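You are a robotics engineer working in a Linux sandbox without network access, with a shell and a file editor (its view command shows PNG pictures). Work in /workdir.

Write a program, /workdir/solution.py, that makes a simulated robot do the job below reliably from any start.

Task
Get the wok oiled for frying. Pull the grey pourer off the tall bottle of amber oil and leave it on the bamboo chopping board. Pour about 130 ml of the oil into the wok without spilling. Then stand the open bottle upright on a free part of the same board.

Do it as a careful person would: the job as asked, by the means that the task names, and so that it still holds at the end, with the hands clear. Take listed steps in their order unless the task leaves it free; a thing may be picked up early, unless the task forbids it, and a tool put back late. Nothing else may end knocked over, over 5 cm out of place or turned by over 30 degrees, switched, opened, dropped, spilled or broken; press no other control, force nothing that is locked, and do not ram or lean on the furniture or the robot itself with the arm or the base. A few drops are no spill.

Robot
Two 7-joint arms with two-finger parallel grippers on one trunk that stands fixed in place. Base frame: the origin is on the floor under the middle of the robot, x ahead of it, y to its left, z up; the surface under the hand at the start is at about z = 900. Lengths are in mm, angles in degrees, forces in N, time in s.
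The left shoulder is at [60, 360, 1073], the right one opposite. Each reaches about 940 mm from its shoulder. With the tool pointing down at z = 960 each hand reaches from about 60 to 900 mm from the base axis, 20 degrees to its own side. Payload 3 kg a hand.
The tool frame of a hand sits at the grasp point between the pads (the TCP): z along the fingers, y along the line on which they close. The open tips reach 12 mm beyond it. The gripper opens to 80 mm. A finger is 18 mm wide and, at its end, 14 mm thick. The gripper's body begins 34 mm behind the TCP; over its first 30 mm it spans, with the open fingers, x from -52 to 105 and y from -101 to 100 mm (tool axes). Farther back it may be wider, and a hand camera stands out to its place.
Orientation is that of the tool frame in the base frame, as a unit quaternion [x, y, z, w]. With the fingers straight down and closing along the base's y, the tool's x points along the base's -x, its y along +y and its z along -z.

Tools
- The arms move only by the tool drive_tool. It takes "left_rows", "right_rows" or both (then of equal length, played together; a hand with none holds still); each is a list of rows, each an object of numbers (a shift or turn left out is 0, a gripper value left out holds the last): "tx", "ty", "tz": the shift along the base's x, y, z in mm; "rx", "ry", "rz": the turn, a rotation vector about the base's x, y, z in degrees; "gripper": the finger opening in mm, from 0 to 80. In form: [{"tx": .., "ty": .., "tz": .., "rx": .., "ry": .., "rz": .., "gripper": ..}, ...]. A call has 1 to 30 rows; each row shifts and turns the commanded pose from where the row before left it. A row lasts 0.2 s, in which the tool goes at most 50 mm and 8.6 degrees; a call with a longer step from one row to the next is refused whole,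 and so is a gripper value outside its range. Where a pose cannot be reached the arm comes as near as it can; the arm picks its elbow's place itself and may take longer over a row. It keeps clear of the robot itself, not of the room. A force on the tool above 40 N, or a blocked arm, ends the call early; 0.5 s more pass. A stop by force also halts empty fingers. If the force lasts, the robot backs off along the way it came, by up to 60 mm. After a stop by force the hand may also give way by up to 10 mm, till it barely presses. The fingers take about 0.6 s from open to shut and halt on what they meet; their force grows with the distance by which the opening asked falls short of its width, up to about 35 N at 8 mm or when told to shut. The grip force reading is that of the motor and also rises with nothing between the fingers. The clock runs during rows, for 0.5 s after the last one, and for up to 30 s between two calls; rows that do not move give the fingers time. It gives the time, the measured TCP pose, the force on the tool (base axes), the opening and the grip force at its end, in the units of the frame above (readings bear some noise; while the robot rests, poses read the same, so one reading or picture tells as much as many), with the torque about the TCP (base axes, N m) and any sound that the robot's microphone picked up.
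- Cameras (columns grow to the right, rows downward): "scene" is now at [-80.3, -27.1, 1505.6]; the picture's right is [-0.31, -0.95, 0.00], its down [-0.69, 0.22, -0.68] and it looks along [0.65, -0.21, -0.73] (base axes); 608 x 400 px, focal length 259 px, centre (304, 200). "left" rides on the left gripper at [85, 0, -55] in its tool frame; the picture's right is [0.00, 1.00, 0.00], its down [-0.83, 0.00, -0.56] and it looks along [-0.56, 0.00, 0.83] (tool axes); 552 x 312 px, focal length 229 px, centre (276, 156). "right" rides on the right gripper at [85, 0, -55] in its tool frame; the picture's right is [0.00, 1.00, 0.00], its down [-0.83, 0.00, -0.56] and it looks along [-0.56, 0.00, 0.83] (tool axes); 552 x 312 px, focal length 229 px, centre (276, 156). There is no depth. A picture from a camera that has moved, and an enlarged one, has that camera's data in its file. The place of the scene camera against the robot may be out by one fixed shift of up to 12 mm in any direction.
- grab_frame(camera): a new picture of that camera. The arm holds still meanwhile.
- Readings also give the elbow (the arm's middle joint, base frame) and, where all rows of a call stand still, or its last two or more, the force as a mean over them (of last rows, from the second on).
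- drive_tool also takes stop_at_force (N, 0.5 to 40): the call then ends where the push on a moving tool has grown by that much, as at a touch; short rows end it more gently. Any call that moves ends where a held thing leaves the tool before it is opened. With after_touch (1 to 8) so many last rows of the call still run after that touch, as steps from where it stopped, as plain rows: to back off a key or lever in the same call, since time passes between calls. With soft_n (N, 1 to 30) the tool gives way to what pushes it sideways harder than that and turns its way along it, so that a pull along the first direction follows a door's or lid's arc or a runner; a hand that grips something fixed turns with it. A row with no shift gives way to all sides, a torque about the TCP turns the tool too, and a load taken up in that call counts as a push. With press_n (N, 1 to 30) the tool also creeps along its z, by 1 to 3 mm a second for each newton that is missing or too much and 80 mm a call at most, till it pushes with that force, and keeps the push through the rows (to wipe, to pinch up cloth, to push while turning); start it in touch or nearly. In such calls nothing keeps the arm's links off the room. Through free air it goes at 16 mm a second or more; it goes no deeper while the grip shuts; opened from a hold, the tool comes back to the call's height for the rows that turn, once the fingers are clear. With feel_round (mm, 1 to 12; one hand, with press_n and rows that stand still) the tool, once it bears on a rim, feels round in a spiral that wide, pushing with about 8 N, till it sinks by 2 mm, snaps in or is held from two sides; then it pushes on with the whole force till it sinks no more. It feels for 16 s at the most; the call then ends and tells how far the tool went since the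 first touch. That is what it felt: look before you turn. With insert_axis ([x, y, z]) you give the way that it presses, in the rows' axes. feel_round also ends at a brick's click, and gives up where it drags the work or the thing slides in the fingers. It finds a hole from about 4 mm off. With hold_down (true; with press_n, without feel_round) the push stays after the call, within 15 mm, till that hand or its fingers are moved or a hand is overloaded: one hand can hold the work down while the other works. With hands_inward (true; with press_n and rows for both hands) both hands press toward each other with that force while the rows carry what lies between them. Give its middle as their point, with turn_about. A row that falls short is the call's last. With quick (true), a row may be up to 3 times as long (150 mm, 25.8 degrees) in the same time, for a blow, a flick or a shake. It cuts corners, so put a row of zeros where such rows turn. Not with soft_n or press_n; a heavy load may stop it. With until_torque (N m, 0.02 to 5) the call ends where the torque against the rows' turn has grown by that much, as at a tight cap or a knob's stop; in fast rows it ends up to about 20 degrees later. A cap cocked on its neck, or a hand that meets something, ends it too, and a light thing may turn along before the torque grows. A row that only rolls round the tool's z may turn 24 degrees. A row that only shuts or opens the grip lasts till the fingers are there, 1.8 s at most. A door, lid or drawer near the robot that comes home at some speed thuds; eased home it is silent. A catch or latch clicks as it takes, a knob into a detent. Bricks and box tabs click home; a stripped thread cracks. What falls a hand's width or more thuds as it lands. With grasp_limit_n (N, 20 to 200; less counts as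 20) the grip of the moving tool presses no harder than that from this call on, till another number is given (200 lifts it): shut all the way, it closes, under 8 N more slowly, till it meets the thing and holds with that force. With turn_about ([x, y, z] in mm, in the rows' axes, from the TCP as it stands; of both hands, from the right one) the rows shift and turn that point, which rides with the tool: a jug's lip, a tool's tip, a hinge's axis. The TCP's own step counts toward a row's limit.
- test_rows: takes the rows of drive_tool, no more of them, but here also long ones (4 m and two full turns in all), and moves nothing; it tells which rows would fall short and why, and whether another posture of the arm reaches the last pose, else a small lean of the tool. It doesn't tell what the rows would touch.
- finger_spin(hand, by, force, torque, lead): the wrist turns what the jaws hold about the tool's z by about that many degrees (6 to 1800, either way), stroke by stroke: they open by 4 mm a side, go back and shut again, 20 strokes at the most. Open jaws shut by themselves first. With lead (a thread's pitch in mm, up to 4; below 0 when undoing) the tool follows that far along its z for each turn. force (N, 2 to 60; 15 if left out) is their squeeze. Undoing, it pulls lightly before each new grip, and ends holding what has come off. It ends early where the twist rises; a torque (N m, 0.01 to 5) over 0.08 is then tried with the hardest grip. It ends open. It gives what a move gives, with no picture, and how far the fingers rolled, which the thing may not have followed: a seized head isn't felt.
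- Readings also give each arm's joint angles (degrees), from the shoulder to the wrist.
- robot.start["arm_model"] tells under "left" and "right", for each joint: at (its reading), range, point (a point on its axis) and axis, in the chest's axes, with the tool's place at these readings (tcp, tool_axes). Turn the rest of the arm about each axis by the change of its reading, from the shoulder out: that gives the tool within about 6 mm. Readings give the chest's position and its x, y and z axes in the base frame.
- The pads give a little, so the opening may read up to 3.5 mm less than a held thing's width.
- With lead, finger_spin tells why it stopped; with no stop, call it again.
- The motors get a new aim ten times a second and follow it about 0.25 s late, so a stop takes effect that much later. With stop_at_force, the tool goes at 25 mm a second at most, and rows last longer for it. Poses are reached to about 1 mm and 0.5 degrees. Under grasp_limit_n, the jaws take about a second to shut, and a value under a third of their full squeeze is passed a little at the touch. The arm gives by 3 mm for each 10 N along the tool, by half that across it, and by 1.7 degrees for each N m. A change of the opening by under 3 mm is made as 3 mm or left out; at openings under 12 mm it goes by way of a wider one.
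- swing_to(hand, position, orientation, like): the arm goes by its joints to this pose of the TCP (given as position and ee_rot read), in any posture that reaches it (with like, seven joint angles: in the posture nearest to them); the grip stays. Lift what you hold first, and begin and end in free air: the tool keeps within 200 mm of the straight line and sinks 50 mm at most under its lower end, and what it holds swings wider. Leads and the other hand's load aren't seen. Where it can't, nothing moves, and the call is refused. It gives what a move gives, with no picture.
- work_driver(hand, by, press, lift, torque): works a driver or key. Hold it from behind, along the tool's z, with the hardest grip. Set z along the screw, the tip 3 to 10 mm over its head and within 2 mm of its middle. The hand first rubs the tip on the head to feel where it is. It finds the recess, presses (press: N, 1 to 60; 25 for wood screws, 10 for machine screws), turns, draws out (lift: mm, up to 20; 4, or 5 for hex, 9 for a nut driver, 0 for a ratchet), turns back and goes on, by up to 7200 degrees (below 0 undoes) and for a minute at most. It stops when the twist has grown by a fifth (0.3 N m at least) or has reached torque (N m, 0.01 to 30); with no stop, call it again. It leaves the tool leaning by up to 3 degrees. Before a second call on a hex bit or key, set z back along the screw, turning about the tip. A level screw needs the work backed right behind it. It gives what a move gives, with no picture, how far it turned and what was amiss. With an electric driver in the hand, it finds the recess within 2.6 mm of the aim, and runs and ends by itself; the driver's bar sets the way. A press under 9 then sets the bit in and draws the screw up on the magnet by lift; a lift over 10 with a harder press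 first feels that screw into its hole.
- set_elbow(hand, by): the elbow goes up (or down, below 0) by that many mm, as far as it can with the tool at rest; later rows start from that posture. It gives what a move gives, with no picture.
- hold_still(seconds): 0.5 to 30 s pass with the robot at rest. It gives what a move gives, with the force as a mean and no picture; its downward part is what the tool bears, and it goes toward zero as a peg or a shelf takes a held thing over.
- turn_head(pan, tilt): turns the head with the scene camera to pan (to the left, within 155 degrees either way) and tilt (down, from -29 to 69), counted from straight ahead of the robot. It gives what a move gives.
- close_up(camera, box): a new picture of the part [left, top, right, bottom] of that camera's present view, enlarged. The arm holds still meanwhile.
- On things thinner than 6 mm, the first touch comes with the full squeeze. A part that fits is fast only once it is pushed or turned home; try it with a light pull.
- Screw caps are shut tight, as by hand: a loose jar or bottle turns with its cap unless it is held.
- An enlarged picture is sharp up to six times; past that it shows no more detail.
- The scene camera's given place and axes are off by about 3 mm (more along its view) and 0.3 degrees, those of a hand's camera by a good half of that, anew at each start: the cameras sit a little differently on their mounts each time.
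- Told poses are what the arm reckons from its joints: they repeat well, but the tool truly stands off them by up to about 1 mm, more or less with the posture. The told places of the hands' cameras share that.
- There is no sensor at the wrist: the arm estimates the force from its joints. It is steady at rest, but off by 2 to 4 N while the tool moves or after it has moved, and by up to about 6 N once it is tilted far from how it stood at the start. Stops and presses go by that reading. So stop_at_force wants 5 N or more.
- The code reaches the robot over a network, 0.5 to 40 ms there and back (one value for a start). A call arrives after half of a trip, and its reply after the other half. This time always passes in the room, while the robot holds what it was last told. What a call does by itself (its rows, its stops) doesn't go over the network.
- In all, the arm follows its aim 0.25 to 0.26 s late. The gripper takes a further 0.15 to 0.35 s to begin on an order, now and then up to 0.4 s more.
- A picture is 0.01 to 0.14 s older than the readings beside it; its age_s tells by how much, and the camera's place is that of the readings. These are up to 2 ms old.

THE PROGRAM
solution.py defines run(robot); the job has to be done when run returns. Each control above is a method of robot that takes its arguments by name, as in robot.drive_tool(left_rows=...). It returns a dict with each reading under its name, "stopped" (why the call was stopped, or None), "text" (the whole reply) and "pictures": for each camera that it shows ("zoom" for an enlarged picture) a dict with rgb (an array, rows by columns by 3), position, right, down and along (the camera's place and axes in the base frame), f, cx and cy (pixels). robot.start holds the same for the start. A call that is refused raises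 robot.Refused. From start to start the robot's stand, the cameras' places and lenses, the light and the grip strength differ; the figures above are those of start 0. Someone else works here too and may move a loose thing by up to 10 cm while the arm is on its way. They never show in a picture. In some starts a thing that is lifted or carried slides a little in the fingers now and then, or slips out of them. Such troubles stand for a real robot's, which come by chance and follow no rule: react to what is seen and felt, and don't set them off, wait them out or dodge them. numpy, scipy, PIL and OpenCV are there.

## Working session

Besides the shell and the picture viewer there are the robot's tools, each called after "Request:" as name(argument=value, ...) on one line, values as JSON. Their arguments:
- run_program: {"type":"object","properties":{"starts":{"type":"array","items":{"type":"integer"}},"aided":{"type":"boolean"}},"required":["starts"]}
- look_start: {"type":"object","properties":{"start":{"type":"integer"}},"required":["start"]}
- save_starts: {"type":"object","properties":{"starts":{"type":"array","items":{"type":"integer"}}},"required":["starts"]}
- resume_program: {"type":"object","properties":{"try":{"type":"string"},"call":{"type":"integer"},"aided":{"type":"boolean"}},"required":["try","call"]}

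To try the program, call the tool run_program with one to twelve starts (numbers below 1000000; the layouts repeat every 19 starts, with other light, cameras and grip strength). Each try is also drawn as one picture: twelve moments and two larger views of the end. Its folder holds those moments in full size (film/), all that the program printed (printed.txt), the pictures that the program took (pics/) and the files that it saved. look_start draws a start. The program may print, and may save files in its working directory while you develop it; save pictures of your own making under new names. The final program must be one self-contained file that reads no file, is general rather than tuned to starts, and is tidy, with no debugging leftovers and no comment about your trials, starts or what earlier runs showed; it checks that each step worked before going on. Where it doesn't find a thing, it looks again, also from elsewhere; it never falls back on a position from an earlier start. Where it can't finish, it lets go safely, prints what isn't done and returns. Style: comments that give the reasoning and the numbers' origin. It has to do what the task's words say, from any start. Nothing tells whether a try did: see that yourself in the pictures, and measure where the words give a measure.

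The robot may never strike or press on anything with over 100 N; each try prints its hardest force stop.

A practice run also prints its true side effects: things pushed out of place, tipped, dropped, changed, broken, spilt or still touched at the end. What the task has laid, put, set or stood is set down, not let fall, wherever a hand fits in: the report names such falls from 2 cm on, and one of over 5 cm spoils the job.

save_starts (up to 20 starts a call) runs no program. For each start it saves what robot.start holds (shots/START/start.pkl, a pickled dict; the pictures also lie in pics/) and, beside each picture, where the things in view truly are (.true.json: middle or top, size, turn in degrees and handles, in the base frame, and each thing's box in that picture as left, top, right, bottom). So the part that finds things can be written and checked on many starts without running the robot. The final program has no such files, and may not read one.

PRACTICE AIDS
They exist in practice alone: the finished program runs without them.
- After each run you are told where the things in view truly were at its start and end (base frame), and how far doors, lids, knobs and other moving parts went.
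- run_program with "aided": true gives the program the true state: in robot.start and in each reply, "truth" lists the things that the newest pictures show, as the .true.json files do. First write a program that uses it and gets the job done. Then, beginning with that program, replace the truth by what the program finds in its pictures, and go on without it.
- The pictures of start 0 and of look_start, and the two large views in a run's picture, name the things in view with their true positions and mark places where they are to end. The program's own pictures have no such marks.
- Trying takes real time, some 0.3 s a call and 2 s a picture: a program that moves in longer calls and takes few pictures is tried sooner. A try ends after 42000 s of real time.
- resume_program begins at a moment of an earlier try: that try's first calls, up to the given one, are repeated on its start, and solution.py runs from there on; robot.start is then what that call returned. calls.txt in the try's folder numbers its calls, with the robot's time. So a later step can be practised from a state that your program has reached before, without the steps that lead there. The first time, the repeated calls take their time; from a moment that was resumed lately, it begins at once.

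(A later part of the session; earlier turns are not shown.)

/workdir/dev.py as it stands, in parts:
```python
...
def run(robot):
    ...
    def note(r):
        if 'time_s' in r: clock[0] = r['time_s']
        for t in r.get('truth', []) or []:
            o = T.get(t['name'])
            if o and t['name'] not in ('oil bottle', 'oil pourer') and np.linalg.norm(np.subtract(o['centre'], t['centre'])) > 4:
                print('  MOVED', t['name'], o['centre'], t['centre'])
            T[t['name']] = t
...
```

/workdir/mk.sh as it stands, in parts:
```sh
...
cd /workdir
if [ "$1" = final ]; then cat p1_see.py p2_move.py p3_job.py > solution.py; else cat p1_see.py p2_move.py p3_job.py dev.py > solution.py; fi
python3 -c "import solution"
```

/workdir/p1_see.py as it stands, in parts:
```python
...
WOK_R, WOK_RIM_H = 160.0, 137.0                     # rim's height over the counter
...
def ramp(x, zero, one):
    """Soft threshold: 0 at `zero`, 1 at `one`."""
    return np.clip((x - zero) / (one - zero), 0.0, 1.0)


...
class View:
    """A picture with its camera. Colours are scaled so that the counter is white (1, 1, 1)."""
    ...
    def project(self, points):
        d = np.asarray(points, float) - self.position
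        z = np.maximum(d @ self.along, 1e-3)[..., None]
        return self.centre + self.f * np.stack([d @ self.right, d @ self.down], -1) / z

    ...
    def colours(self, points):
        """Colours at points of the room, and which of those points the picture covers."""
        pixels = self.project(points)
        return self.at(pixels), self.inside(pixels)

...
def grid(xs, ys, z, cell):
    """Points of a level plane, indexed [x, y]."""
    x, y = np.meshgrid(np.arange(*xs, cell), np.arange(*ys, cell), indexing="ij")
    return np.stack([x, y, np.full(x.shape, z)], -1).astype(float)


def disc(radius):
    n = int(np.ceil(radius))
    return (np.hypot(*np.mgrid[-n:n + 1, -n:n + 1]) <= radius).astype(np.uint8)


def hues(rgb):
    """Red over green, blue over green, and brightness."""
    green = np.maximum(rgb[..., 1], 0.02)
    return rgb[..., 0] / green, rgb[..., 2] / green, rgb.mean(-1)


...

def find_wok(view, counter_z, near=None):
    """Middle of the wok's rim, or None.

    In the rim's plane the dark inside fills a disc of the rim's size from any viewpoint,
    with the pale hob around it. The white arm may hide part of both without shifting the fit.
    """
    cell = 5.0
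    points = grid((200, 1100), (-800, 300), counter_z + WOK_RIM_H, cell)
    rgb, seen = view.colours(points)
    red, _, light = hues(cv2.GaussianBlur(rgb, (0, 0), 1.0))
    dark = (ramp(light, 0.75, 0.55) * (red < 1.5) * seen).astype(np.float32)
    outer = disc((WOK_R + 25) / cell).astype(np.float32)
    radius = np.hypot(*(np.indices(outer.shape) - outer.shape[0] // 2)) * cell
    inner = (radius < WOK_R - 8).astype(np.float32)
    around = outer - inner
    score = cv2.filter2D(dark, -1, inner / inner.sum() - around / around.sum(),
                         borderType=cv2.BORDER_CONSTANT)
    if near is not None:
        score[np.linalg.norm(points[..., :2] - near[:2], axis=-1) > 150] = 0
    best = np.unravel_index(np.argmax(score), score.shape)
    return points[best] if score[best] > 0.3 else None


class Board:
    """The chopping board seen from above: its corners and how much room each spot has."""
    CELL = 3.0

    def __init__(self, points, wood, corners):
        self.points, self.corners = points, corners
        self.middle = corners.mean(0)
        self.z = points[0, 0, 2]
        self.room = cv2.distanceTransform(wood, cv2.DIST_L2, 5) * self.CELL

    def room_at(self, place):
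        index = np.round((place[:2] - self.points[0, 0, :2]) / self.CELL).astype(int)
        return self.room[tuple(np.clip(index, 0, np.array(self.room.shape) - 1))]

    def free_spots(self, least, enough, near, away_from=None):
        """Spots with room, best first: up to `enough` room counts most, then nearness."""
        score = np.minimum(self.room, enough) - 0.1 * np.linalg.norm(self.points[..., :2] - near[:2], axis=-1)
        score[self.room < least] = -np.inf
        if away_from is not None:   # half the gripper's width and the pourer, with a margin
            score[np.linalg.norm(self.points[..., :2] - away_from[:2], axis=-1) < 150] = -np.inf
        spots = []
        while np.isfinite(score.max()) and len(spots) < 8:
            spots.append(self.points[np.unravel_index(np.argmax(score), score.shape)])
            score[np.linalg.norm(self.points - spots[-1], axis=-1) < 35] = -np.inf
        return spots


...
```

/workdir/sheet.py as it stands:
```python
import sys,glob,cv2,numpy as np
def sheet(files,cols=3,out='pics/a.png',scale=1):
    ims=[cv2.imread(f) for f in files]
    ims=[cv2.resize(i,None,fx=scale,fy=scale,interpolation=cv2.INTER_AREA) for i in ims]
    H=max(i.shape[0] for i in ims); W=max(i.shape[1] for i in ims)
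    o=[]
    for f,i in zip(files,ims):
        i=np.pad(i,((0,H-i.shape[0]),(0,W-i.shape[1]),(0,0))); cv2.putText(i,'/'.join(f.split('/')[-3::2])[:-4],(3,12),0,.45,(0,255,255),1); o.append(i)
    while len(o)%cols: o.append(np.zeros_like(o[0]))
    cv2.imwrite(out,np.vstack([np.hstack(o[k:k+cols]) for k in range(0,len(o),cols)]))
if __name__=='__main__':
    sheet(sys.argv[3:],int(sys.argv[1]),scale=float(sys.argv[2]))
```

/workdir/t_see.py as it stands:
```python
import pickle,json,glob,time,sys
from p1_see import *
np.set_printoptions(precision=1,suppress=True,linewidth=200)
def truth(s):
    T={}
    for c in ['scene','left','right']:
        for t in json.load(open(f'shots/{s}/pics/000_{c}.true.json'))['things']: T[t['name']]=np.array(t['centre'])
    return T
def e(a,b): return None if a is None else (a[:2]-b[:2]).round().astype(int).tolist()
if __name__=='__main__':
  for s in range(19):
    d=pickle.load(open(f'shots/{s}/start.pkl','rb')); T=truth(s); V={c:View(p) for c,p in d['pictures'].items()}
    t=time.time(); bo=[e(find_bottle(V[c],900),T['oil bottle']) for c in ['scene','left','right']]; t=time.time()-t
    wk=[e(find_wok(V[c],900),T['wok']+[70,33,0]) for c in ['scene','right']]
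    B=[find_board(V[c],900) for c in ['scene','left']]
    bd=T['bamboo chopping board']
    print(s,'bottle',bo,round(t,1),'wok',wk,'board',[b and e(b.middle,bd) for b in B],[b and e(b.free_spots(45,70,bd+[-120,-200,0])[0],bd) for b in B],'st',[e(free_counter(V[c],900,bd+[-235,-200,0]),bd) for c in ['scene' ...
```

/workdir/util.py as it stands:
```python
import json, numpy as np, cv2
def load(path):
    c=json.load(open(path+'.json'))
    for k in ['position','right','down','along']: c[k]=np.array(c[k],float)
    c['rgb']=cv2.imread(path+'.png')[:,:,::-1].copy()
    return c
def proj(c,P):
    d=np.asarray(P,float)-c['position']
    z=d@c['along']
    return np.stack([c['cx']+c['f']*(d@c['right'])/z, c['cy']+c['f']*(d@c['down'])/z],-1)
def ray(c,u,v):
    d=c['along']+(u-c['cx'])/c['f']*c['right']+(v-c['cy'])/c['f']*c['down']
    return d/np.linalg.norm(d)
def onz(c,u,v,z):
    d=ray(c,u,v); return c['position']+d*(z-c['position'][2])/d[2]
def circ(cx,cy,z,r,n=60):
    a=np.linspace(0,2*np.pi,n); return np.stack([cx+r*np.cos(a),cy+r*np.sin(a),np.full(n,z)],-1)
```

Request:
run_program(starts=[0,1], aided=true)

```text
start 0: the program ran to its end; ended at 82 s after 59 calls; force stops 0; side effects: oil bottle is still touched; oil pourer is still touched; picture: runs/008_start0/film.png
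truly, at the start (base frame, mm): oil bottle middle [840.0, -50.0, 1013.0], turned -90.0 degrees; wok middle [490.0, -421.0, 1016.0], turned -148.0 degrees; bamboo chopping board middle [780.0, 260.0, 909.0], turned -90.0 degrees; pourer lid middle [840.0, -55.0, 1156.0], turned to -0.0 degrees (shut 0.0, open 75.0); oil pourer middle [840.0, -50.0, 1140.0], turned -90.0 degrees; dial middle [660.0, -115.0, 948.0], turned to 0.0 degrees (shut 0.0, open 355.0); kitchen timer middle [660.0, -115.0, 917.0], turned -90.0 degrees; bottle cap middle [880.0, -135.0, 1053.0], turned -100.0 degrees
truly, at the end (base frame, mm): oil bottle middle [534.0, 70.0, 1013.0], turned -88.0 degrees; wok middle [490.0, -421.0, 1016.0], turned -148.0 degrees; bamboo chopping board middle [780.0, 260.0, 909.0], turned -90.0 degrees; oil pourer middle [766.0, 428.0, 1224.0], turned -85.0 degrees; dip dish middle [660.0, -25.0, 920.0], turned -90.0 degrees; dial middle [660.0, -115.0, 948.0], turned to 0.0 degrees (shut 0.0, open 355.0); kitchen timer middle [660.0, -115.0, 917.0], turned -90.0 degrees; carrot stick middle [708.0, 223.0, 929.0], turned 20.0 degrees; carrot stick middle [720.0, 213.0, 920.0], turned 2.0 degrees; carrot stick middle [722.0, 219.0, 920.0], turned -2.0 degrees; carrot stick middle [712.0, 237.0, 924.0], turned -5.0 degrees; carrot stick middle [724.0, 224.0, 925.0], turned -4.0 degrees; carrot stick middle [720.0, 228.0, 920.0], turned -3.0 degrees; carrot stick middle [724.0, 230.0, 925.0], turned -6.0 degrees; carrot stick middle [697.0, 256.0, 920.0], turned -12.0 degrees; carrot stick middle [746.0, 203.0, 920.0], turned 23.0 degrees
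truly, parts that move: pourer lid turns from 0 (shut) to 75 (open) degrees: -0 at the start, -0 to -0 on the way, -0 at the end; dial turns from 0 (shut) to 355 (open) degrees: 0 at the start, 0 to 0 on the way, 0 at the end
t stick [708.0, 223.0, 929.0] [720.0, 213.0, 920.0]
  MOVED carrot stick [720.0, 213.0, 920.0] [722.0, 219.0, 920.0]
  MOVED carrot stick [722.0, 219.0, 920.0] [712.0, 237.0, 924.0]
  MOVED carrot stick [712.0, 237.0, 924.0] [724.0, 224.0, 925.0]
  MOVED carrot stick [724.0, 224.0, 925.0] [720.0, 228.0, 920.0]
  MOVED carrot stick [720.0, 228.0, 920.0] [724.0, 230.0, 925.0]
  MOVED carrot stick [724.0, 230.0, 925.0] [697.0, 256.0, 920.0]
  MOVED carrot stick [697.0, 256.0, 920.0] [730.0, 234.0, 932.0]
75 grip left 0 -> None [ 529.5   70.3 1142.8] 26.2
  MOVED carrot stick [730.0, 234.0, 932.0] [708.0, 223.0, 929.0]
  MOVED carrot stick [708.0, 223.0, 929.0] [720.0, 213.0, 920.0]
  MOVED carrot stick [720.0, 213.0, 920.0] [722.0, 219.0, 920.0]
  MOVED carrot stick [722.0, 219.0, 920.0] [712.0, 237.0, 924.0]
  MOVED carrot stick [712.0, 237.0, 924.0] [724.0, 224.0, 925.0]
  MOVED carrot stick [724.0, 224.0, 925.0] [720.0, 228.0, 920.0]
  MOVED carrot stick [720.0, 228.0, 920.0] [724.0, 230.0, 925.0]
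  MOVED carrot stick [724.0, 230.0, 925.0] [697.0, 256.0, 920.0]
  MOVED carrot stick [697.0, 256.0, 920.0] [746.0, 203.0, 920.0]
   77.1 heard: pop
  MOVED carrot stick [746.0, 203.0, 920.0] [708.0, 223.0, 929.0]
  MOVED carrot stick [708.0, 223.0, 929.0] [720.0, 213.0, 920.0]
  MOVED carrot stick [720.0, 213.0, 920.0] [722.0, 219.0, 920.0]
  MOVED carrot stick [722.0, 219.0, 920.0] [712.0, 237.0, 924.0]
  MOVED carrot stick [712.0, 237.0, 924.0] [724.0, 224.0, 925.0]
  MOVED carrot stick [724.0, 224.0, 925.0] [720.0, 228.0, 920.0]
  MOVED carrot stick [720.0, 228.0, 920.0] [724.0, 230.0, 925.0]
  MOVED carrot stick [724.0, 230.0, 925.0] [697.0, 256.0, 920.0]
  MOVED carrot stick [697.0, 256.0, 920.0] [746.0, 203.0, 920.0]
  MOVED carrot stick [746.0, 203.0, 920.0] [708.0, 223.0, 929.0]
  MOVED carrot stick [708.0, 223.0, 929.0] [720.0, 213.0, 920.0]
  MOVED carrot stick [720.0, 213.0, 920.0] [722.0, 219.0, 920.0]
  MOVED carrot stick [722.0, 219.0, 920.0] [712.0, 237.0, 924.0]
  MOVED carrot stick [712.0, 237.0, 924.0] [724.0, 224.0, 925.0]
  MOVED carrot stick [724.0, 224.0, 925.0] [720.0, 228.0, 920.0]
  MOVED carrot stick [720.0, 228.0, 920.0] [724.0, 230.0, 925.0]
  MOVED carrot stick [724.0, 230.0, 925.0] [697.0, 256.0, 920.0]
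  MOVED carrot stick [697.0, 256.0, 920.0] [746.0, 203.0, 920.0]
Stopped: the left hand did not get to [ 777.  444. 1230.]: out of reach. Not done: leave the pourer on the board, pour the oil, stand the bottle on the board.
end 81.6

start 1: the program ran to its end; ended at 220 s after 147 calls; force stops 0; side effects: none; picture: runs/008_start1/film.png
truly, at the start (base frame, mm): oil bottle middle [790.0, 50.0, 1013.0], turned -90.0 degrees; wok middle [440.0, -321.0, 1016.0], turned -148.0 degrees; bamboo chopping board middle [730.0, 360.0, 909.0], turned -90.0 degrees; pourer lid middle [790.0, 45.0, 1156.0], turned to -0.0 degrees (shut 0.0, open 75.0); oil pourer middle [790.0, 50.0, 1140.0], turned -90.0 degrees; dial middle [610.0, -15.0, 948.0], turned to 0.0 degrees (shut 0.0, open 355.0); carrot stick middle [658.0, 323.0, 929.0], turned 20.0 degrees; carrot stick middle [681.0, 334.0, 932.0], turned 26.0 degrees; carrot stick middle [677.0, 342.0, 931.0], turned 22.0 degrees; carrot stick middle [662.0, 337.0, 924.0], turned -5.0 degrees; carrot stick middle [674.0, 371.0, 931.0], turned -12.0 degrees; carrot stick middle [678.0, 378.0, 931.0], turned -13.0 degrees; carrot stick middle [667.0, 356.0, 924.0], turned -15.0 degrees; carrot stick middle [672.0, 348.0, 925.0], turned -11.0 degrees; carrot stick middle [673.0, 342.0, 926.0], turned -10.0 degrees; carrot stick middle [674.0, 324.0, 925.0], turned -4.0 degrees
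truly, at the end (base frame, mm): oil bottle middle [646.0, 197.0, 1031.0], turned -88.0 degrees; wok middle [440.0, -321.0, 1016.0], turned -148.0 degrees; bamboo chopping board middle [730.0, 360.0, 909.0], turned -90.0 degrees; dip dish middle [610.0, 75.0, 920.0], turned -90.0 degrees; dial middle [610.0, -15.0, 948.0], turned to 0.0 degrees (shut 0.0, open 355.0); carrot stick middle [658.0, 323.0, 929.0], turned 20.0 degrees; carrot stick middle [670.0, 313.0, 920.0], turned 2.0 degrees; kitchen timer middle [610.0, -15.0, 917.0], turned -90.0 degrees; carrot stick middle [674.0, 324.0, 925.0], turned -4.0 degrees; carrot stick middle [672.0, 319.0, 920.0], turned -2.0 degrees; carrot stick middle [681.0, 334.0, 932.0], turned 26.0 degrees; carrot stick middle [662.0, 337.0, 924.0], turned -5.0 degrees; carrot stick middle [674.0, 330.0, 925.0], turned -6.0 degrees; carrot stick middle [696.0, 303.0, 920.0], turned 23.0 degrees; carrot stick middle [677.0, 342.0, 931.0], turned 22.0 degrees; carrot stick middle [673.0, 342.0, 926.0], turned -10.0 degrees
truly, parts that move: pourer lid turns from 0 (shut) to 75 (open) degrees: -0 at the start, -0 to -0 on the way, -0 at the end; dial turns from 0 (shut) to 355 (open) degrees: 0 at the start, 0 to 0 on the way, 0 at the end
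.0, 931.0]
  MOVED carrot stick [677.0, 342.0, 931.0] [673.0, 342.0, 926.0]
  MOVED carrot stick [673.0, 342.0, 926.0] [672.0, 348.0, 925.0]
  MOVED carrot stick [672.0, 348.0, 925.0] [667.0, 356.0, 924.0]
217 grip right 80 -> None [ 645.6  195.3 1023.2] 79.9
  MOVED carrot stick [667.0, 356.0, 924.0] [658.0, 323.0, 929.0]
  MOVED carrot stick [658.0, 323.0, 929.0] [670.0, 313.0, 920.0]
  MOVED carrot stick [670.0, 313.0, 920.0] [672.0, 319.0, 920.0]
  MOVED carrot stick [672.0, 319.0, 920.0] [696.0, 303.0, 920.0]
  MOVED carrot stick [696.0, 303.0, 920.0] [674.0, 324.0, 925.0]
  MOVED carrot stick [674.0, 324.0, 925.0] [674.0, 330.0, 925.0]
  MOVED carrot stick [674.0, 330.0, 925.0] [681.0, 334.0, 932.0]
  MOVED carrot stick [681.0, 334.0, 932.0] [662.0, 337.0, 924.0]
  MOVED carrot stick [662.0, 337.0, 924.0] [677.0, 342.0, 931.0]
  MOVED carrot stick [677.0, 342.0, 931.0] [673.0, 342.0, 926.0]
  MOVED carrot stick [673.0, 342.0, 926.0] [672.0, 348.0, 925.0]
  MOVED carrot stick [672.0, 348.0, 925.0] [658.0, 323.0, 929.0]
  MOVED carrot stick [658.0, 323.0, 929.0] [670.0, 313.0, 920.0]
  MOVED carrot stick [670.0, 313.0, 920.0] [672.0, 319.0, 920.0]
  MOVED carrot stick [672.0, 319.0, 920.0] [696.0, 303.0, 920.0]
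  MOVED carrot stick [696.0, 303.0, 920.0] [674.0, 324.0, 925.0]
  MOVED carrot stick [674.0, 324.0, 925.0] [674.0, 330.0, 925.0]
  MOVED carrot stick [674.0, 330.0, 925.0] [681.0, 334.0, 932.0]
  MOVED carrot stick [681.0, 334.0, 932.0] [662.0, 337.0, 924.0]
  MOVED carrot stick [662.0, 337.0, 924.0] [677.0, 342.0, 931.0]
  MOVED carrot stick [677.0, 342.0, 931.0] [673.0, 342.0, 926.0]
  MOVED carrot stick [673.0, 342.0, 926.0] [666.0, 347.0, 920.0]
  MOVED carrot stick [666.0, 347.0, 920.0] [672.0, 348.0, 925.0]
219 locate_bottle  right True -> [646.6 194.6 919.1] T[646.0, 197.0, 1031.0] 0 -88.0
  MOVED carrot stick [672.0, 348.0, 925.0] [658.0, 323.0, 929.0]
  MOVED carrot stick [658.0, 323.0, 929.0] [670.0, 313.0, 920.0]
  MOVED carrot stick [670.0, 313.0, 920.0] [674.0, 324.0, 925.0]
  MOVED carrot stick [674.0, 324.0, 925.0] [672.0, 319.0, 920.0]
  MOVED carrot stick [672.0, 319.0, 920.0] [681.0, 334.0, 932.0]
  MOVED carrot stick [681.0, 334.0, 932.0] [662.0, 337.0, 924.0]
  MOVED carrot stick [662.0, 337.0, 924.0] [674.0, 330.0, 925.0]
  MOVED carrot stick [674.0, 330.0, 925.0] [696.0, 303.0, 920.0]
  MOVED carrot stick [696.0, 303.0, 920.0] [677.0, 342.0, 931.0]
  MOVED carrot stick [677.0, 342.0, 931.0] [673.0, 342.0, 926.0]
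end 220.3
```

```bash
cd /workdir; sed -i "s/('oil bottle', 'oil pourer') and/('oil bottle', 'oil pourer', 'pourer lid') and sum(u['name'] == t['name'] for u in r['truth']) == 1 and not any(w in t['name'] for w in ('carrot', 'slice', 'garlic')) and/" dev.py; grep -v MOVED runs/008_start0/printed.txt; echo; grep -v MOVED runs/008_start1/printed.txt; grep MOVED runs/008_start*/printed.txt | awk '{print $3,$4}' | sort | uniq -c
```

```text
4 find_board  900.0 -> board[777.  274.5] 
4 find_wok  900.0 -> [ 540. -375. 1037.] 
4 free_counter  900.0 [535.  72.] -> [534.  71. 900.] 
9 locate_bottle  left False -> [842.  -52.4 900. ] T[840.0, -50.0, 1013.0] 0 -90.0
11 locate_bottle  left False -> [841.4 -52.8 900. ] T[840.0, -50.0, 1013.0] 0 -90.0
12 locate_bottle  left True -> [839.1 -49.7 902.4] T[840.0, -50.0, 1013.0] 0 -90.0
16 grip left 0 -> None [ 839.   -49.2 1005.6] 63.4
  STOP 16.9 stopped in row 4 (left hand): the held thing left the tool; the commanded pose is now the measured one
19 grip left 80 -> None [ 839.2  -49.2 1080.5] 80.1
21 after_slip  left -55.0 -> None 
23 locate_bottle  left False -> [841.3 -53.2 900. ] T[839.0, -51.0, 1013.0] 0 -88.0
26 locate_bottle  left False -> [840.1 -52.7 900. ] T[839.0, -51.0, 1013.0] 0 -88.0
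28 locate_bottle  left True -> [838.5 -49.4 902.2] T[839.0, -51.0, 1013.0] 0 -88.0
32 grip left 0 -> None [ 839.1  -49.6 1004.9] 63.1
40 touch_down left 985.0 -> True [ 534.4   70.9 1004.5] 63.1
42 grip left 80 -> None [ 534.4   70.9 1004.5] 80.1
55 locate_bottle  right False -> [529.9  68.9 900. ] T[534.0, 69.0, 1013.0] 0 -88.0
57 locate_bottle  right True -> [530.4  70.3 901.1] T[534.0, 69.0, 1013.0] 0 -88.0
59 find_level  [530.4  70.3 900. ] -> None best 111.25 0.164 rival 0.155
60 find_level  [530.4  70.3 900. ] -> 98.5 best 98.5 0.165 rival 0.107
63 locate_bottle  right True -> [531.5  70.1 901.4] T[534.0, 69.0, 1013.0] 0 -88.0
66 grip right 0 -> None [ 531.9   69.3 1004.4] 62.1
70 grip left 56 -> None [ 529.2   69.9 1210. ] 55.9
75 grip left 0 -> None [ 529.5   70.3 1142.8] 26.2
   77.1 heard: pop
Stopped: the left hand did not get to [ 777.  444. 1230.]: out of reach. Not done: leave the pourer on the board, pour the oil, stand the bottle on the board.
end 81.6

5 find_board  900.0 -> board[733.5 375. ] 
5 find_wok  900.0 -> [ 495. -270. 1037.] 
5 free_counter  900.0 [487. 168.] -> [486. 167. 900.] 
9 locate_bottle  left False -> [788.5  51.  900. ] T[790.0, 50.0, 1013.0] 0 -90.0
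11 locate_bottle  left False -> [788.   51.3 900. ] T[790.0, 50.0, 1013.0] 0 -90.0
12 locate_bottle  left True -> [791.   47.1 898.5] T[790.0, 50.0, 1013.0] 0 -90.0
16 grip left 0 -> None [ 790.3   47.5 1004.4] 63.6
24 touch_down left 985.0 -> True [ 486.   166.8 1008. ] 63.4
26 grip left 80 -> None [ 485.7  167.1 1008.2] 79.9
40 locate_bottle  right False -> [483.8 170.1 900. ] T[483.0, 172.0, 1013.0] 0 -88.0
41 locate_bottle  right True -> [482.3 170.2 901.4] T[483.0, 172.0, 1013.0] 0 -88.0
43 find_level  [482.3 170.2 900. ] -> None best 84.75 0.175 rival 0.164
44 find_level  [482.3 170.2 900. ] -> 98.0 best 98.0 0.166 rival 0.105
47 locate_bottle  right True -> [483.2 169.8 900.9] T[483.0, 172.0, 1013.0] 0 -88.0
51 grip right 0 -> None [ 483.1  169.9 1004.3] 62.2
55 grip left 56 -> None [ 483.9  167.2 1210.4] 56.0
60 grip left 0 -> None [ 483.6  166.3 1140.6] 26.3
   62.5 heard: pop
67 find_board  900.0 -> board[732. 387.] 
72 touch_down left 922.0 -> True [753.3 528.3 931.9] 26.5
74 grip left 56 -> None [753.3 528.3 931.9] 56.6
78 tilt_to_keep 129.7 -> 90.6 
79 find_wok  900.0 [ 495. -270. 1037.] -> [ 405. -245. 1037.] 
116 touch_down right 985.0 -> True [ 485.7  168.1 1004.5] 62.2
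118 grip right 80 -> None [ 485.7  168.1 1004.5] 79.9
121 locate_bottle  right False -> [486.8 166.2 900. ] T[485.0, 169.0, 1013.0] 0 -88.0
122 locate_bottle  right True -> [484.7 167.  900.8] T[485.0, 169.0, 1013.0] 0 -88.0
124 find_level  [484.7 167.  900. ] -> None best 58.0 0.176 rival 0.162
126 find_level  [484.7 167.  900. ] -> None best 98.0 0.160 rival 0.159
127 find_level  [484.7 167.  900. ] -> 58.5 best 58.5 0.171 rival 0.051
129 locate_bottle  right True -> [485.5 166.6 900.9] T[485.0, 169.0, 1013.0] 0 -88.0
134 grip right 0 -> None [ 485.   167.1 1005.1] 62.2
134 tilt_to_keep 107.7 -> 92.2 
135 find_wok  900.0 [ 405. -245. 1037.] -> [ 410. -250. 1037.] 
  STOP 136.4 stopped in row 5 (right hand): the held thing left the tool; the commanded pose is now the measured one
138 grip right 80 -> None [ 484.6  167.4 1084.2] 79.5
140 after_slip  right 15.0 -> None 
141 locate_bottle  right False -> [485.9 165.3 900. ] T[484.0, 168.0, 1013.0] 0 -88.0
143 locate_bottle  right True -> [485.  165.4 900.4] T[484.0, 168.0, 1013.0] 0 -88.0
145 find_level  [485.  165.4 900. ] -> None best 112.25 0.172 rival 0.172
146 find_level  [485.  165.4 900. ] -> None best 57.5 0.165 rival 0.154
147 find_level  [485.  165.4 900. ] -> 58.8 best 58.75 0.168 rival 0.043
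150 locate_bottle  right True -> [484.5 165.7 900.7] T[484.0, 168.0, 1013.0] 0 -88.0
154 grip right 0 -> None [ 484.5  165.6 1005.1] 62.2
154 tilt_to_keep 85.0 -> 93.9 
155 find_wok  900.0 [ 410. -250. 1037.] -> [ 415. -245. 1037.] 
191 touch_down right 985.0 -> True [ 486.5  167.4 1004.8] 62.2
192 grip right 80 -> None [ 486.   166.8 1004.9] 79.9
195 locate_bottle  right False -> [488.1 164.9 900. ] T[486.0, 168.0, 1013.0] 0 -88.0
196 locate_bottle  right True -> [485.9 166.8 901.1] T[486.0, 168.0, 1013.0] 0 -88.0
198 find_level  [485.9 166.8 900. ] -> 40.0 best 40.0 0.257 rival 0.160
Poured about 159 ml.
202 find_board  900.0 -> board[729.  352.5] 
206 locate_bottle  right True -> [486.8 165.8 900.9] T[486.0, 168.0, 1013.0] 0 -88.0
209 grip right 0 -> None [ 486.5  165.9 1004.8] 62.3
216 touch_down right 1003.0 -> True [ 645.6  195.3 1023.2] 62.3
217 grip right 80 -> None [ 645.6  195.3 1023.2] 79.9
219 locate_bottle  right True -> [646.6 194.6 919.1] T[646.0, 197.0, 1031.0] 0 -88.0
end 220.3
     88 carrot slice
   1602 carrot stick
     17 green bean
    120 onion piece
      6 pourer lid
```

View /workdir/runs/008_start1/film.png

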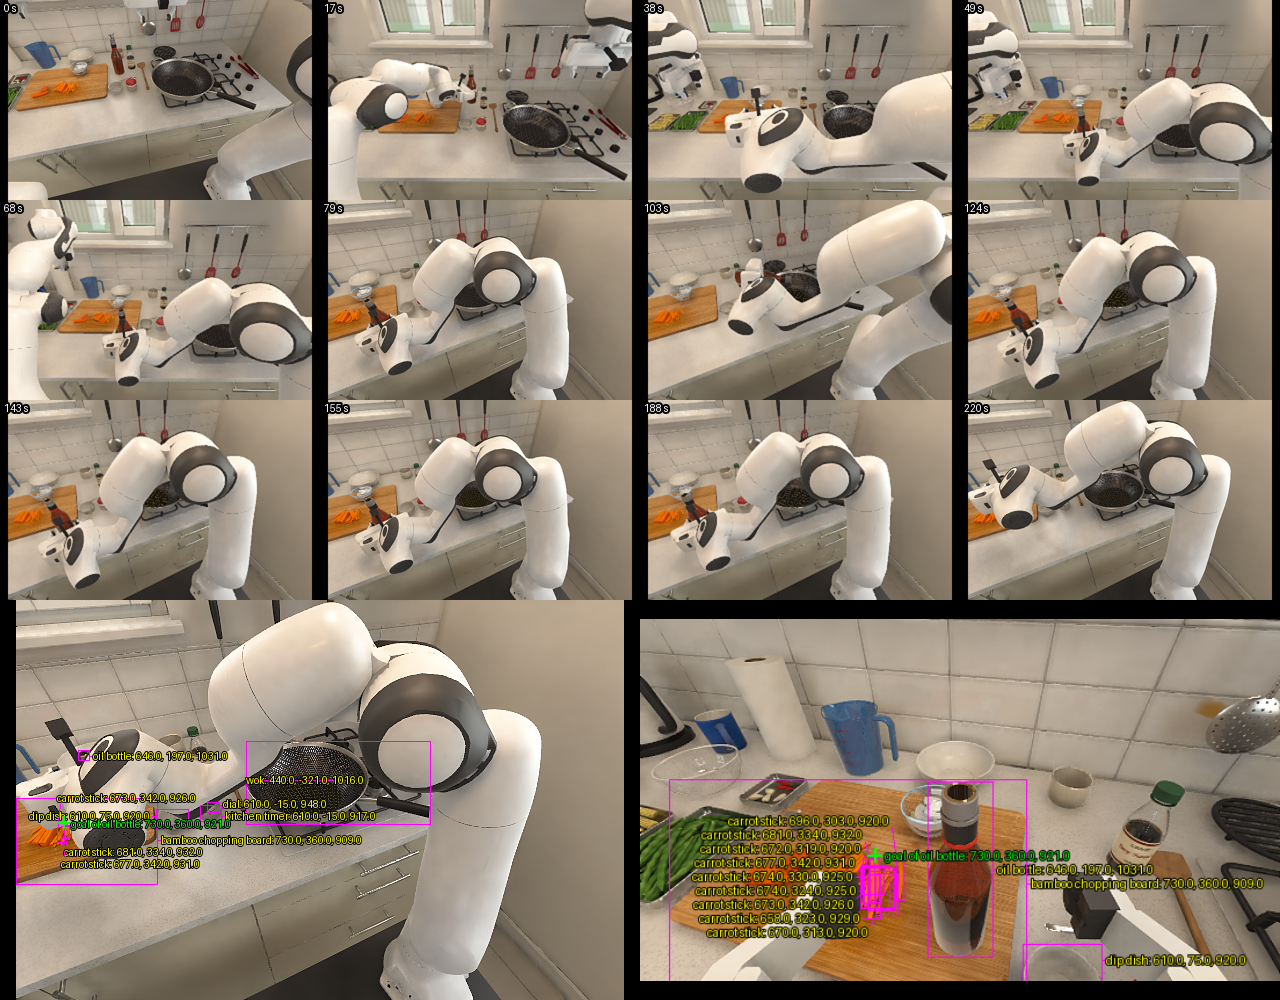

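```bash
cd /workdir; sed -i "s/('carrot', 'slice', 'garlic')/('carrot', 'slice', 'garlic', 'bean', 'piece')/" dev.py; python3 sheet.py 4 0.85 runs/008_start[01]/pics/*zoom.png; ls runs/008_start[01]/pics/*zoom.png
```

```text
runs/008_start0/pics/050_zoom.png
runs/008_start0/pics/053_zoom.png
runs/008_start1/pics/036_zoom.png
runs/008_start1/pics/039_zoom.png
runs/008_start1/pics/093_zoom.png
runs/008_start1/pics/096_zoom.png
runs/008_start1/pics/099_zoom.png
runs/008_start1/pics/119_zoom.png
runs/008_start1/pics/122_zoom.png
runs/008_start1/pics/125_zoom.png
runs/008_start1/pics/156_zoom.png
```

View /workdir/pics/a.png

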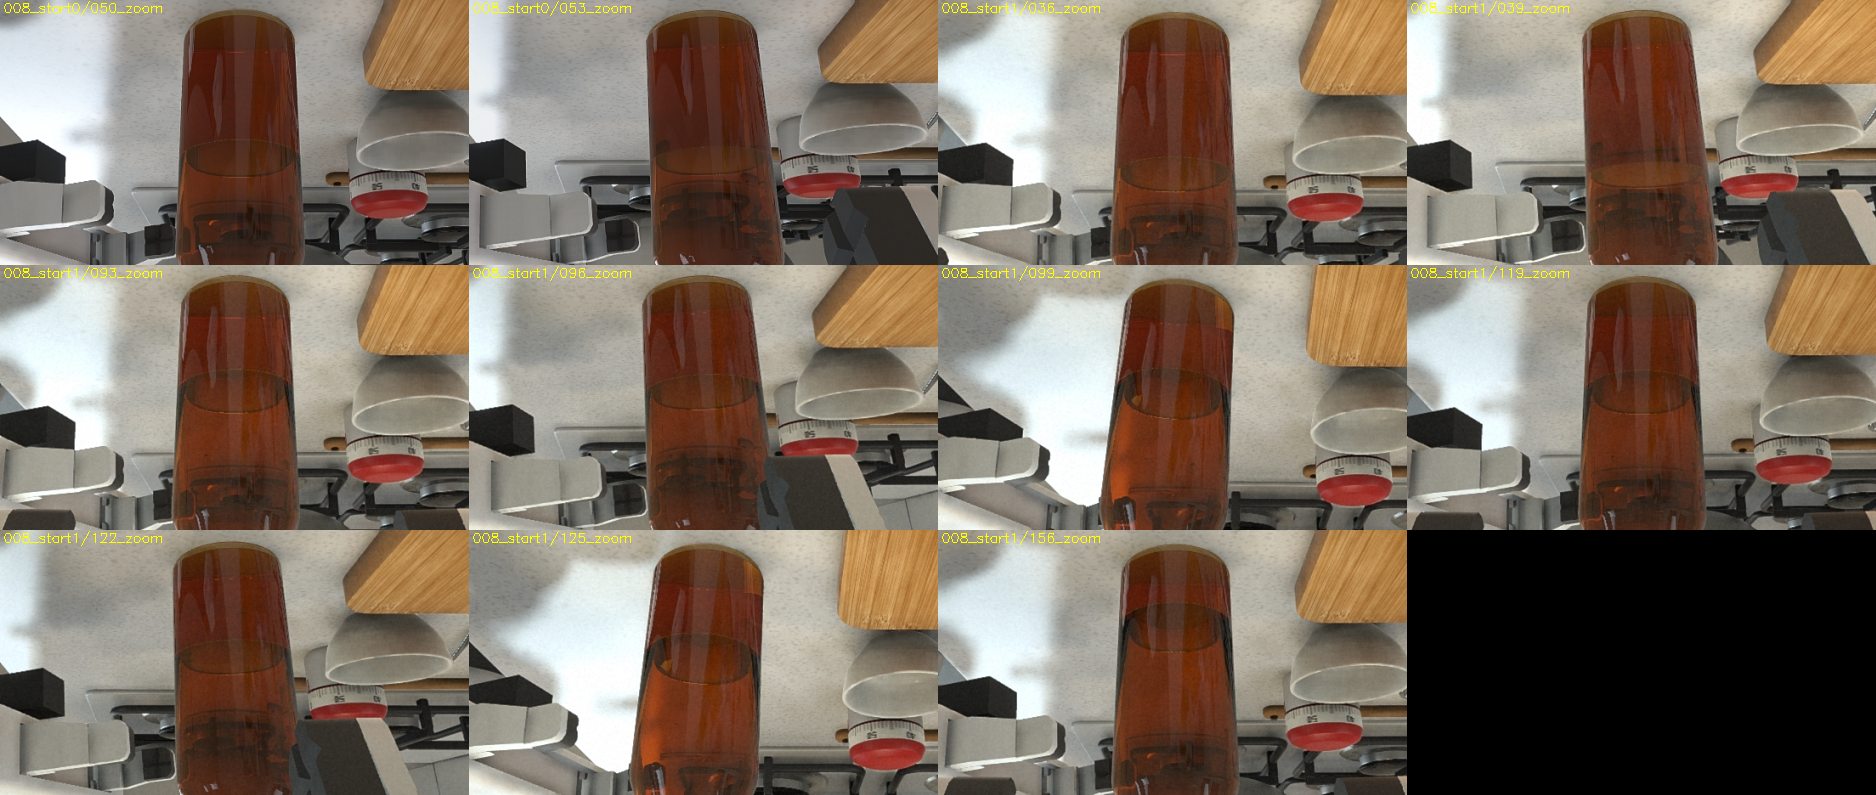

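```bash
cd /workdir; python3 sheet.py 3 1 runs/007_start[134]/pics/064_right.png runs/007_start1/pics/061_right.png runs/007_start4/pics/058_left.png runs/007_start4/pics/173_scene.png; cat runs/008_start1/calls.txt | sed -n '25,90p' | cut -c1-110
```

```text
25 39.5 s grab_frame
26 41.2 s drive_tool
27 41.3 s grab_frame
28 43.4 s drive_tool
29 43.4 s grab_frame
30 43.5 s close_up
31 44.5 s drive_tool
32 44.6 s grab_frame
33 44.6 s close_up
34 46.6 s drive_tool
35 47.3 s drive_tool
36 47.3 s grab_frame
37 49.3 s drive_tool
38 51.3 s drive_tool
39 51.3 s grab_frame
40 53.8 s drive_tool
41 55.3 s drive_tool
42 56.2 s drive_tool
43 58.1 s drive_tool
44 59.8 s drive_tool
45 62.5 s drive_tool
46 63.5 s drive_tool
47 66.8 s drive_tool
48 66.8 s grab_frame
49 67.8 s drive_tool
50 70.3 s drive_tool
51 72.4 s drive_tool
52 73.7 s drive_tool
53 75.2 s drive_tool
54 77.7 s drive_tool
55 79.0 s turn_head
56 79.1 s grab_frame
57 82.0 s drive_tool
58 85.3 s drive_tool
59 88.2 s drive_tool
60 90.9 s drive_tool
61 103.4 s hold_still
62 106.3 s drive_tool
63 107.8 s hold_still
64 111.9 s drive_tool
65 113.8 s drive_tool
66 116.5 s drive_tool
67 118.0 s drive_tool
68 119.5 s drive_tool
69 120.8 s drive_tool
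70 120.8 s grab_frame
71 122.5 s drive_tool
72 122.5 s grab_frame
73 124.5 s drive_tool
74 124.5 s grab_frame
75 124.5 s close_up
76 125.5 s drive_tool
77 125.5 s grab_frame
78 125.5 s close_up
79 126.8 s drive_tool
80 126.9 s grab_frame
81 126.9 s close_up
82 128.7 s drive_tool
83 129.4 s drive_tool
84 129.4 s grab_frame
85 131.2 s drive_tool
86 133.9 s drive_tool
87 135.0 s turn_head
88 135.0 s grab_frame
89 136.4 s drive_tool
90 138.1 s drive_tool
```

View /workdir/pics/a.png

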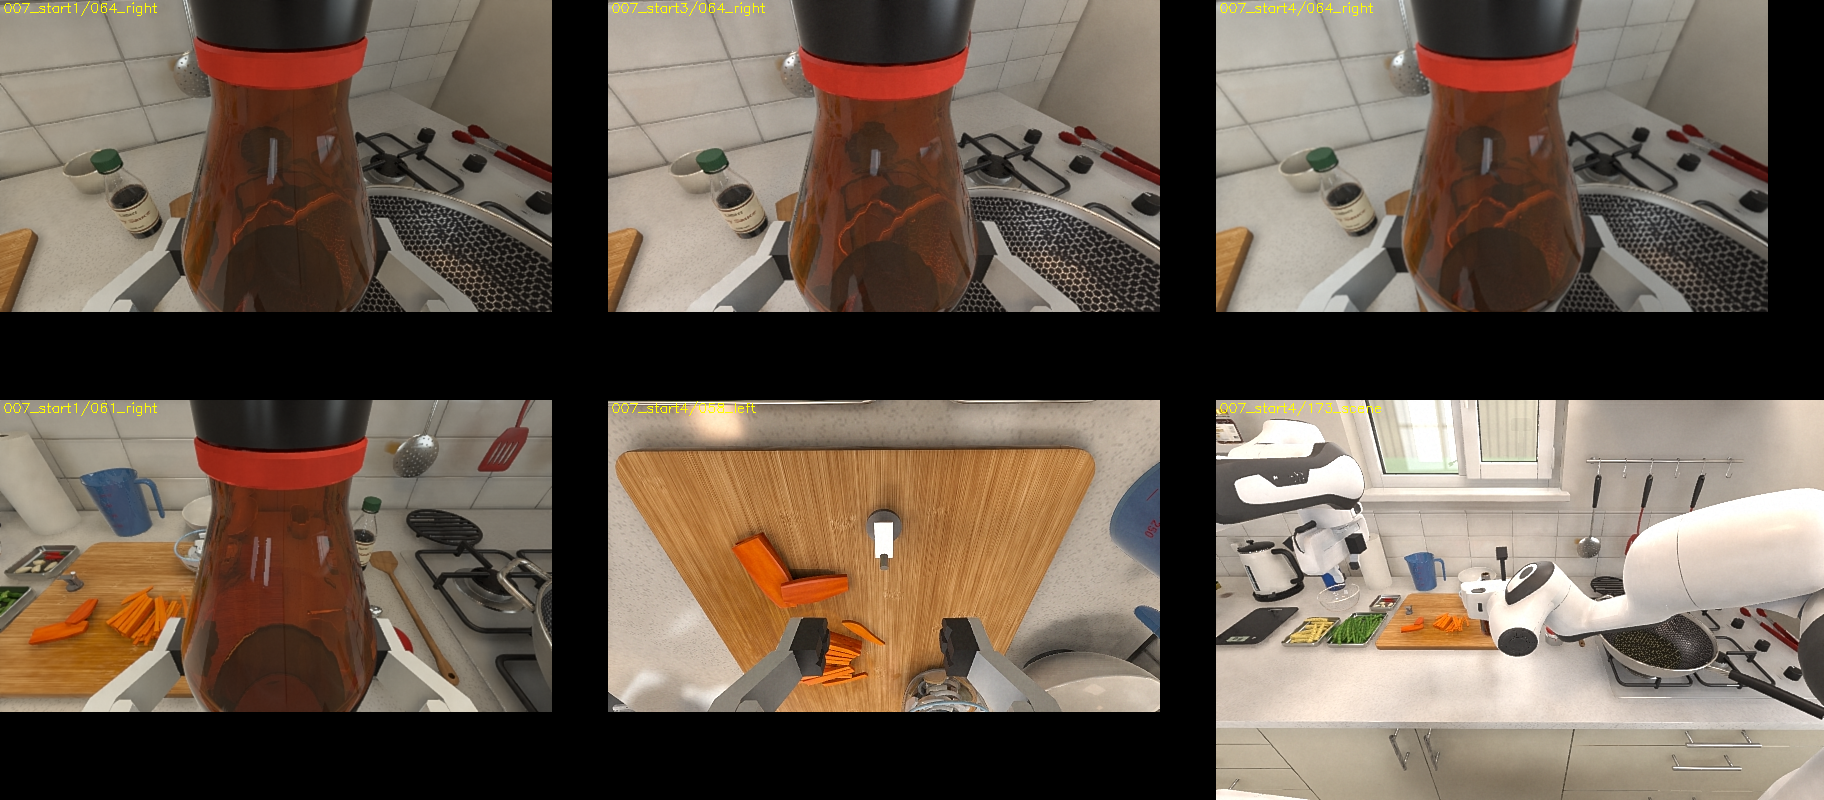

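```bash
cd /workdir; python3 - <<'E'
s=open('p1_see.py').read()
a=s.index('def find_wok'); b=s.index('class Board')
s=s[:a]+'''def find_wok(view, counter_z, near=None, past_bottle=False):
    """Middle of the wok's rim, or None.

    In the rim's plane the dark inside fills a disc of the rim's size from any viewpoint,
    with the pale hob around it. Dark cells speak for a disc, pale ones against it and hidden
    ones not at all, so the arc that a hand sees past the bottle it holds is enough.
    """
    cell = 5.0
    points = grid((100, 1100), (-900, 300), counter_z + WOK_RIM_H, cell)
    rgb, seen = view.colours(points)
    if past_bottle:
        across, downward = np.moveaxis((view.project(points) - view.centre) / view.f, -1, 0)
        # The bottle spans 24 degrees to each side; the fingers run from it to the lower corners.
        fingers = (downward > 0.24) & (np.abs(np.abs(across) - downward - 0.12) < 0.2)
        seen &= (np.abs(across) > 0.45) & ~fingers
    red, _, light = hues(cv2.GaussianBlur(rgb, (0, 0), 1.0))
    dark = ramp(light, 0.75, 0.55) * (red < 1.5)
    outer = disc((WOK_R + 25) / cell).astype(float)
    inner = (np.hypot(*(np.indices(outer.shape) - outer.shape[0] // 2)) * cell < WOK_R - 4).astype(float)
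    around = outer - inner

    def mean_over(mask, image):
        return cv2.filter2D(image * seen, -1, mask / mask.sum(), borderType=cv2.BORDER_CONSTANT)

    score = mean_over(inner, 2.0 * dark - 1.0) - 0.5 * mean_over(around, dark.astype(float))
    if near is not None:
        score[np.linalg.norm(points[..., :2] - near[:2], axis=-1) > 130] = 0
    best = np.unravel_index(np.argmax(score), score.shape)
    return points[best] if score[best] > (0.06 if past_bottle else 0.4) else None


'''+s[b:]
open('p1_see.py','w').write(s)
E
cat > t_wok.py <<'E'
import p1_see
from p1_see import *
from t_see import truth,e
from util import load
import pickle
src=open('p1_see.py').read().replace("return points[best] if score[best] > (0.06 if past_bottle else 0.4) else None","return points[best],round(score[best],2),dark,seen")
G={}; exec(src,G); fw=G['find_wok']
for s in range(19):
    d=pickle.load(open(f'shots/{s}/start.pkl','rb')); T=truth(s)
    o=[fw(View(d['pictures'][c]),900) for c in ('scene','right','left')]
    print(s,[(e(r[0],T['wok']+[62,43,0]),r[1]) for r in o])
B={1:(790,50),3:(790,0),4:(840,-50),5:(790,50)}
ims=[]
for s in B:
    w=np.array([B[s][0]-288,B[s][1]-328,0.])
    r=fw(View(load(f'runs/007_start{s}/pics/064_right')),900,w+[40,-40,0],True); print(s,e(r[0],w),r[1])
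    im=(np.where(r[3],255*(1-r[2]),128)).astype(np.uint8); im=cv2.cvtColor(cv2.resize(im,None,fx=2,fy=2),cv2.COLOR_GRAY2BGR)
    for p,c in ((w,(0,255,0)),(r[0],(0,0,255))): cv2.circle(im,(int((p[1]+900)/2.5),int((p[0]-100)/2.5)),64,c)
    ims.append(im[::-1,::-1])
cv2.imwrite('pics/a.png',np.hstack(ims))
E
python3 t_wok.py
```

```text
0 [([-2, 8], np.float64(0.61)), ([-7, -2], np.float64(0.64)), ([123, 68], np.float64(0.41))]
1 [([-7, 3], np.float64(0.66)), ([-12, -2], np.float64(0.73)), ([278, 163], np.float64(0.35))]
2 [([-2, -7], np.float64(0.63)), ([-12, 3], np.float64(0.71)), ([143, 133], np.float64(0.4))]
3 [([-7, -7], np.float64(0.63)), ([-7, 3], np.float64(0.73)), ([248, 158], np.float64(0.21))]
4 [([-2, -7], np.float64(0.66)), ([-7, -2], np.float64(0.42)), ([143, 93], np.float64(0.49))]
5 [([3, -12], np.float64(0.67)), ([-7, -2], np.float64(0.75)), ([148, 78], np.float64(0.39))]
6 [([3, -7], np.float64(0.63)), ([-17, 8], np.float64(0.64)), ([103, 133], np.float64(0.43))]
7 [([-12, 3], np.float64(0.63)), ([-17, 8], np.float64(0.67)), ([258, 168], np.float64(0.23))]
8 [([-2, -2], np.float64(0.63)), ([-12, -2], np.float64(0.73)), ([168, 113], np.float64(0.42))]
9 [([-12, -7], np.float64(0.62)), ([-17, 3], np.float64(0.66)), ([153, 73], np.float64(0.38))]
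10 [([-12, -7], np.float64(0.61)), ([-12, -2], np.float64(0.6)), ([163, 93], np.float64(0.4))]
11 [([-17, -2], np.float64(0.63)), ([-17, 3], np.float64(0.7)), ([153, 88], np.float64(0.3))]
12 [([-2, -2], np.float64(0.66)), ([-7, -2], np.float64(0.48)), ([248, 133], np.float64(0.31))]
13 [([-2, -2], np.float64(0.62)), ([-12, 3], np.float64(0.75)), ([118, 73], np.float64(0.49))]
14 [([-22, 3], np.float64(0.65)), ([-7, -7], np.float64(0.43)), ([273, 158], np.float64(0.31))]
15 [([-7, 3], np.float64(0.64)), ([-17, 3], np.float64(0.72)), ([183, 138], np.float64(0.42))]
16 [([-17, 3], np.float64(0.59)), ([-7, 3], np.float64(0.73)), ([178, 73], np.float64(0.48))]
17 [([8, -7], np.float64(0.66)), ([-12, 3], np.float64(0.72)), ([158, 73], np.float64(0.52))]
18 [([-2, 3], np.float64(0.66)), ([-2, 3], np.float64(0.49)), ([153, 73], np.float64(0.41))]
1 [103, -122] 0.15
3 [-2, 13] 0.08
4 [98, -122] 0.18
5 [-12, 8] 0.08
```

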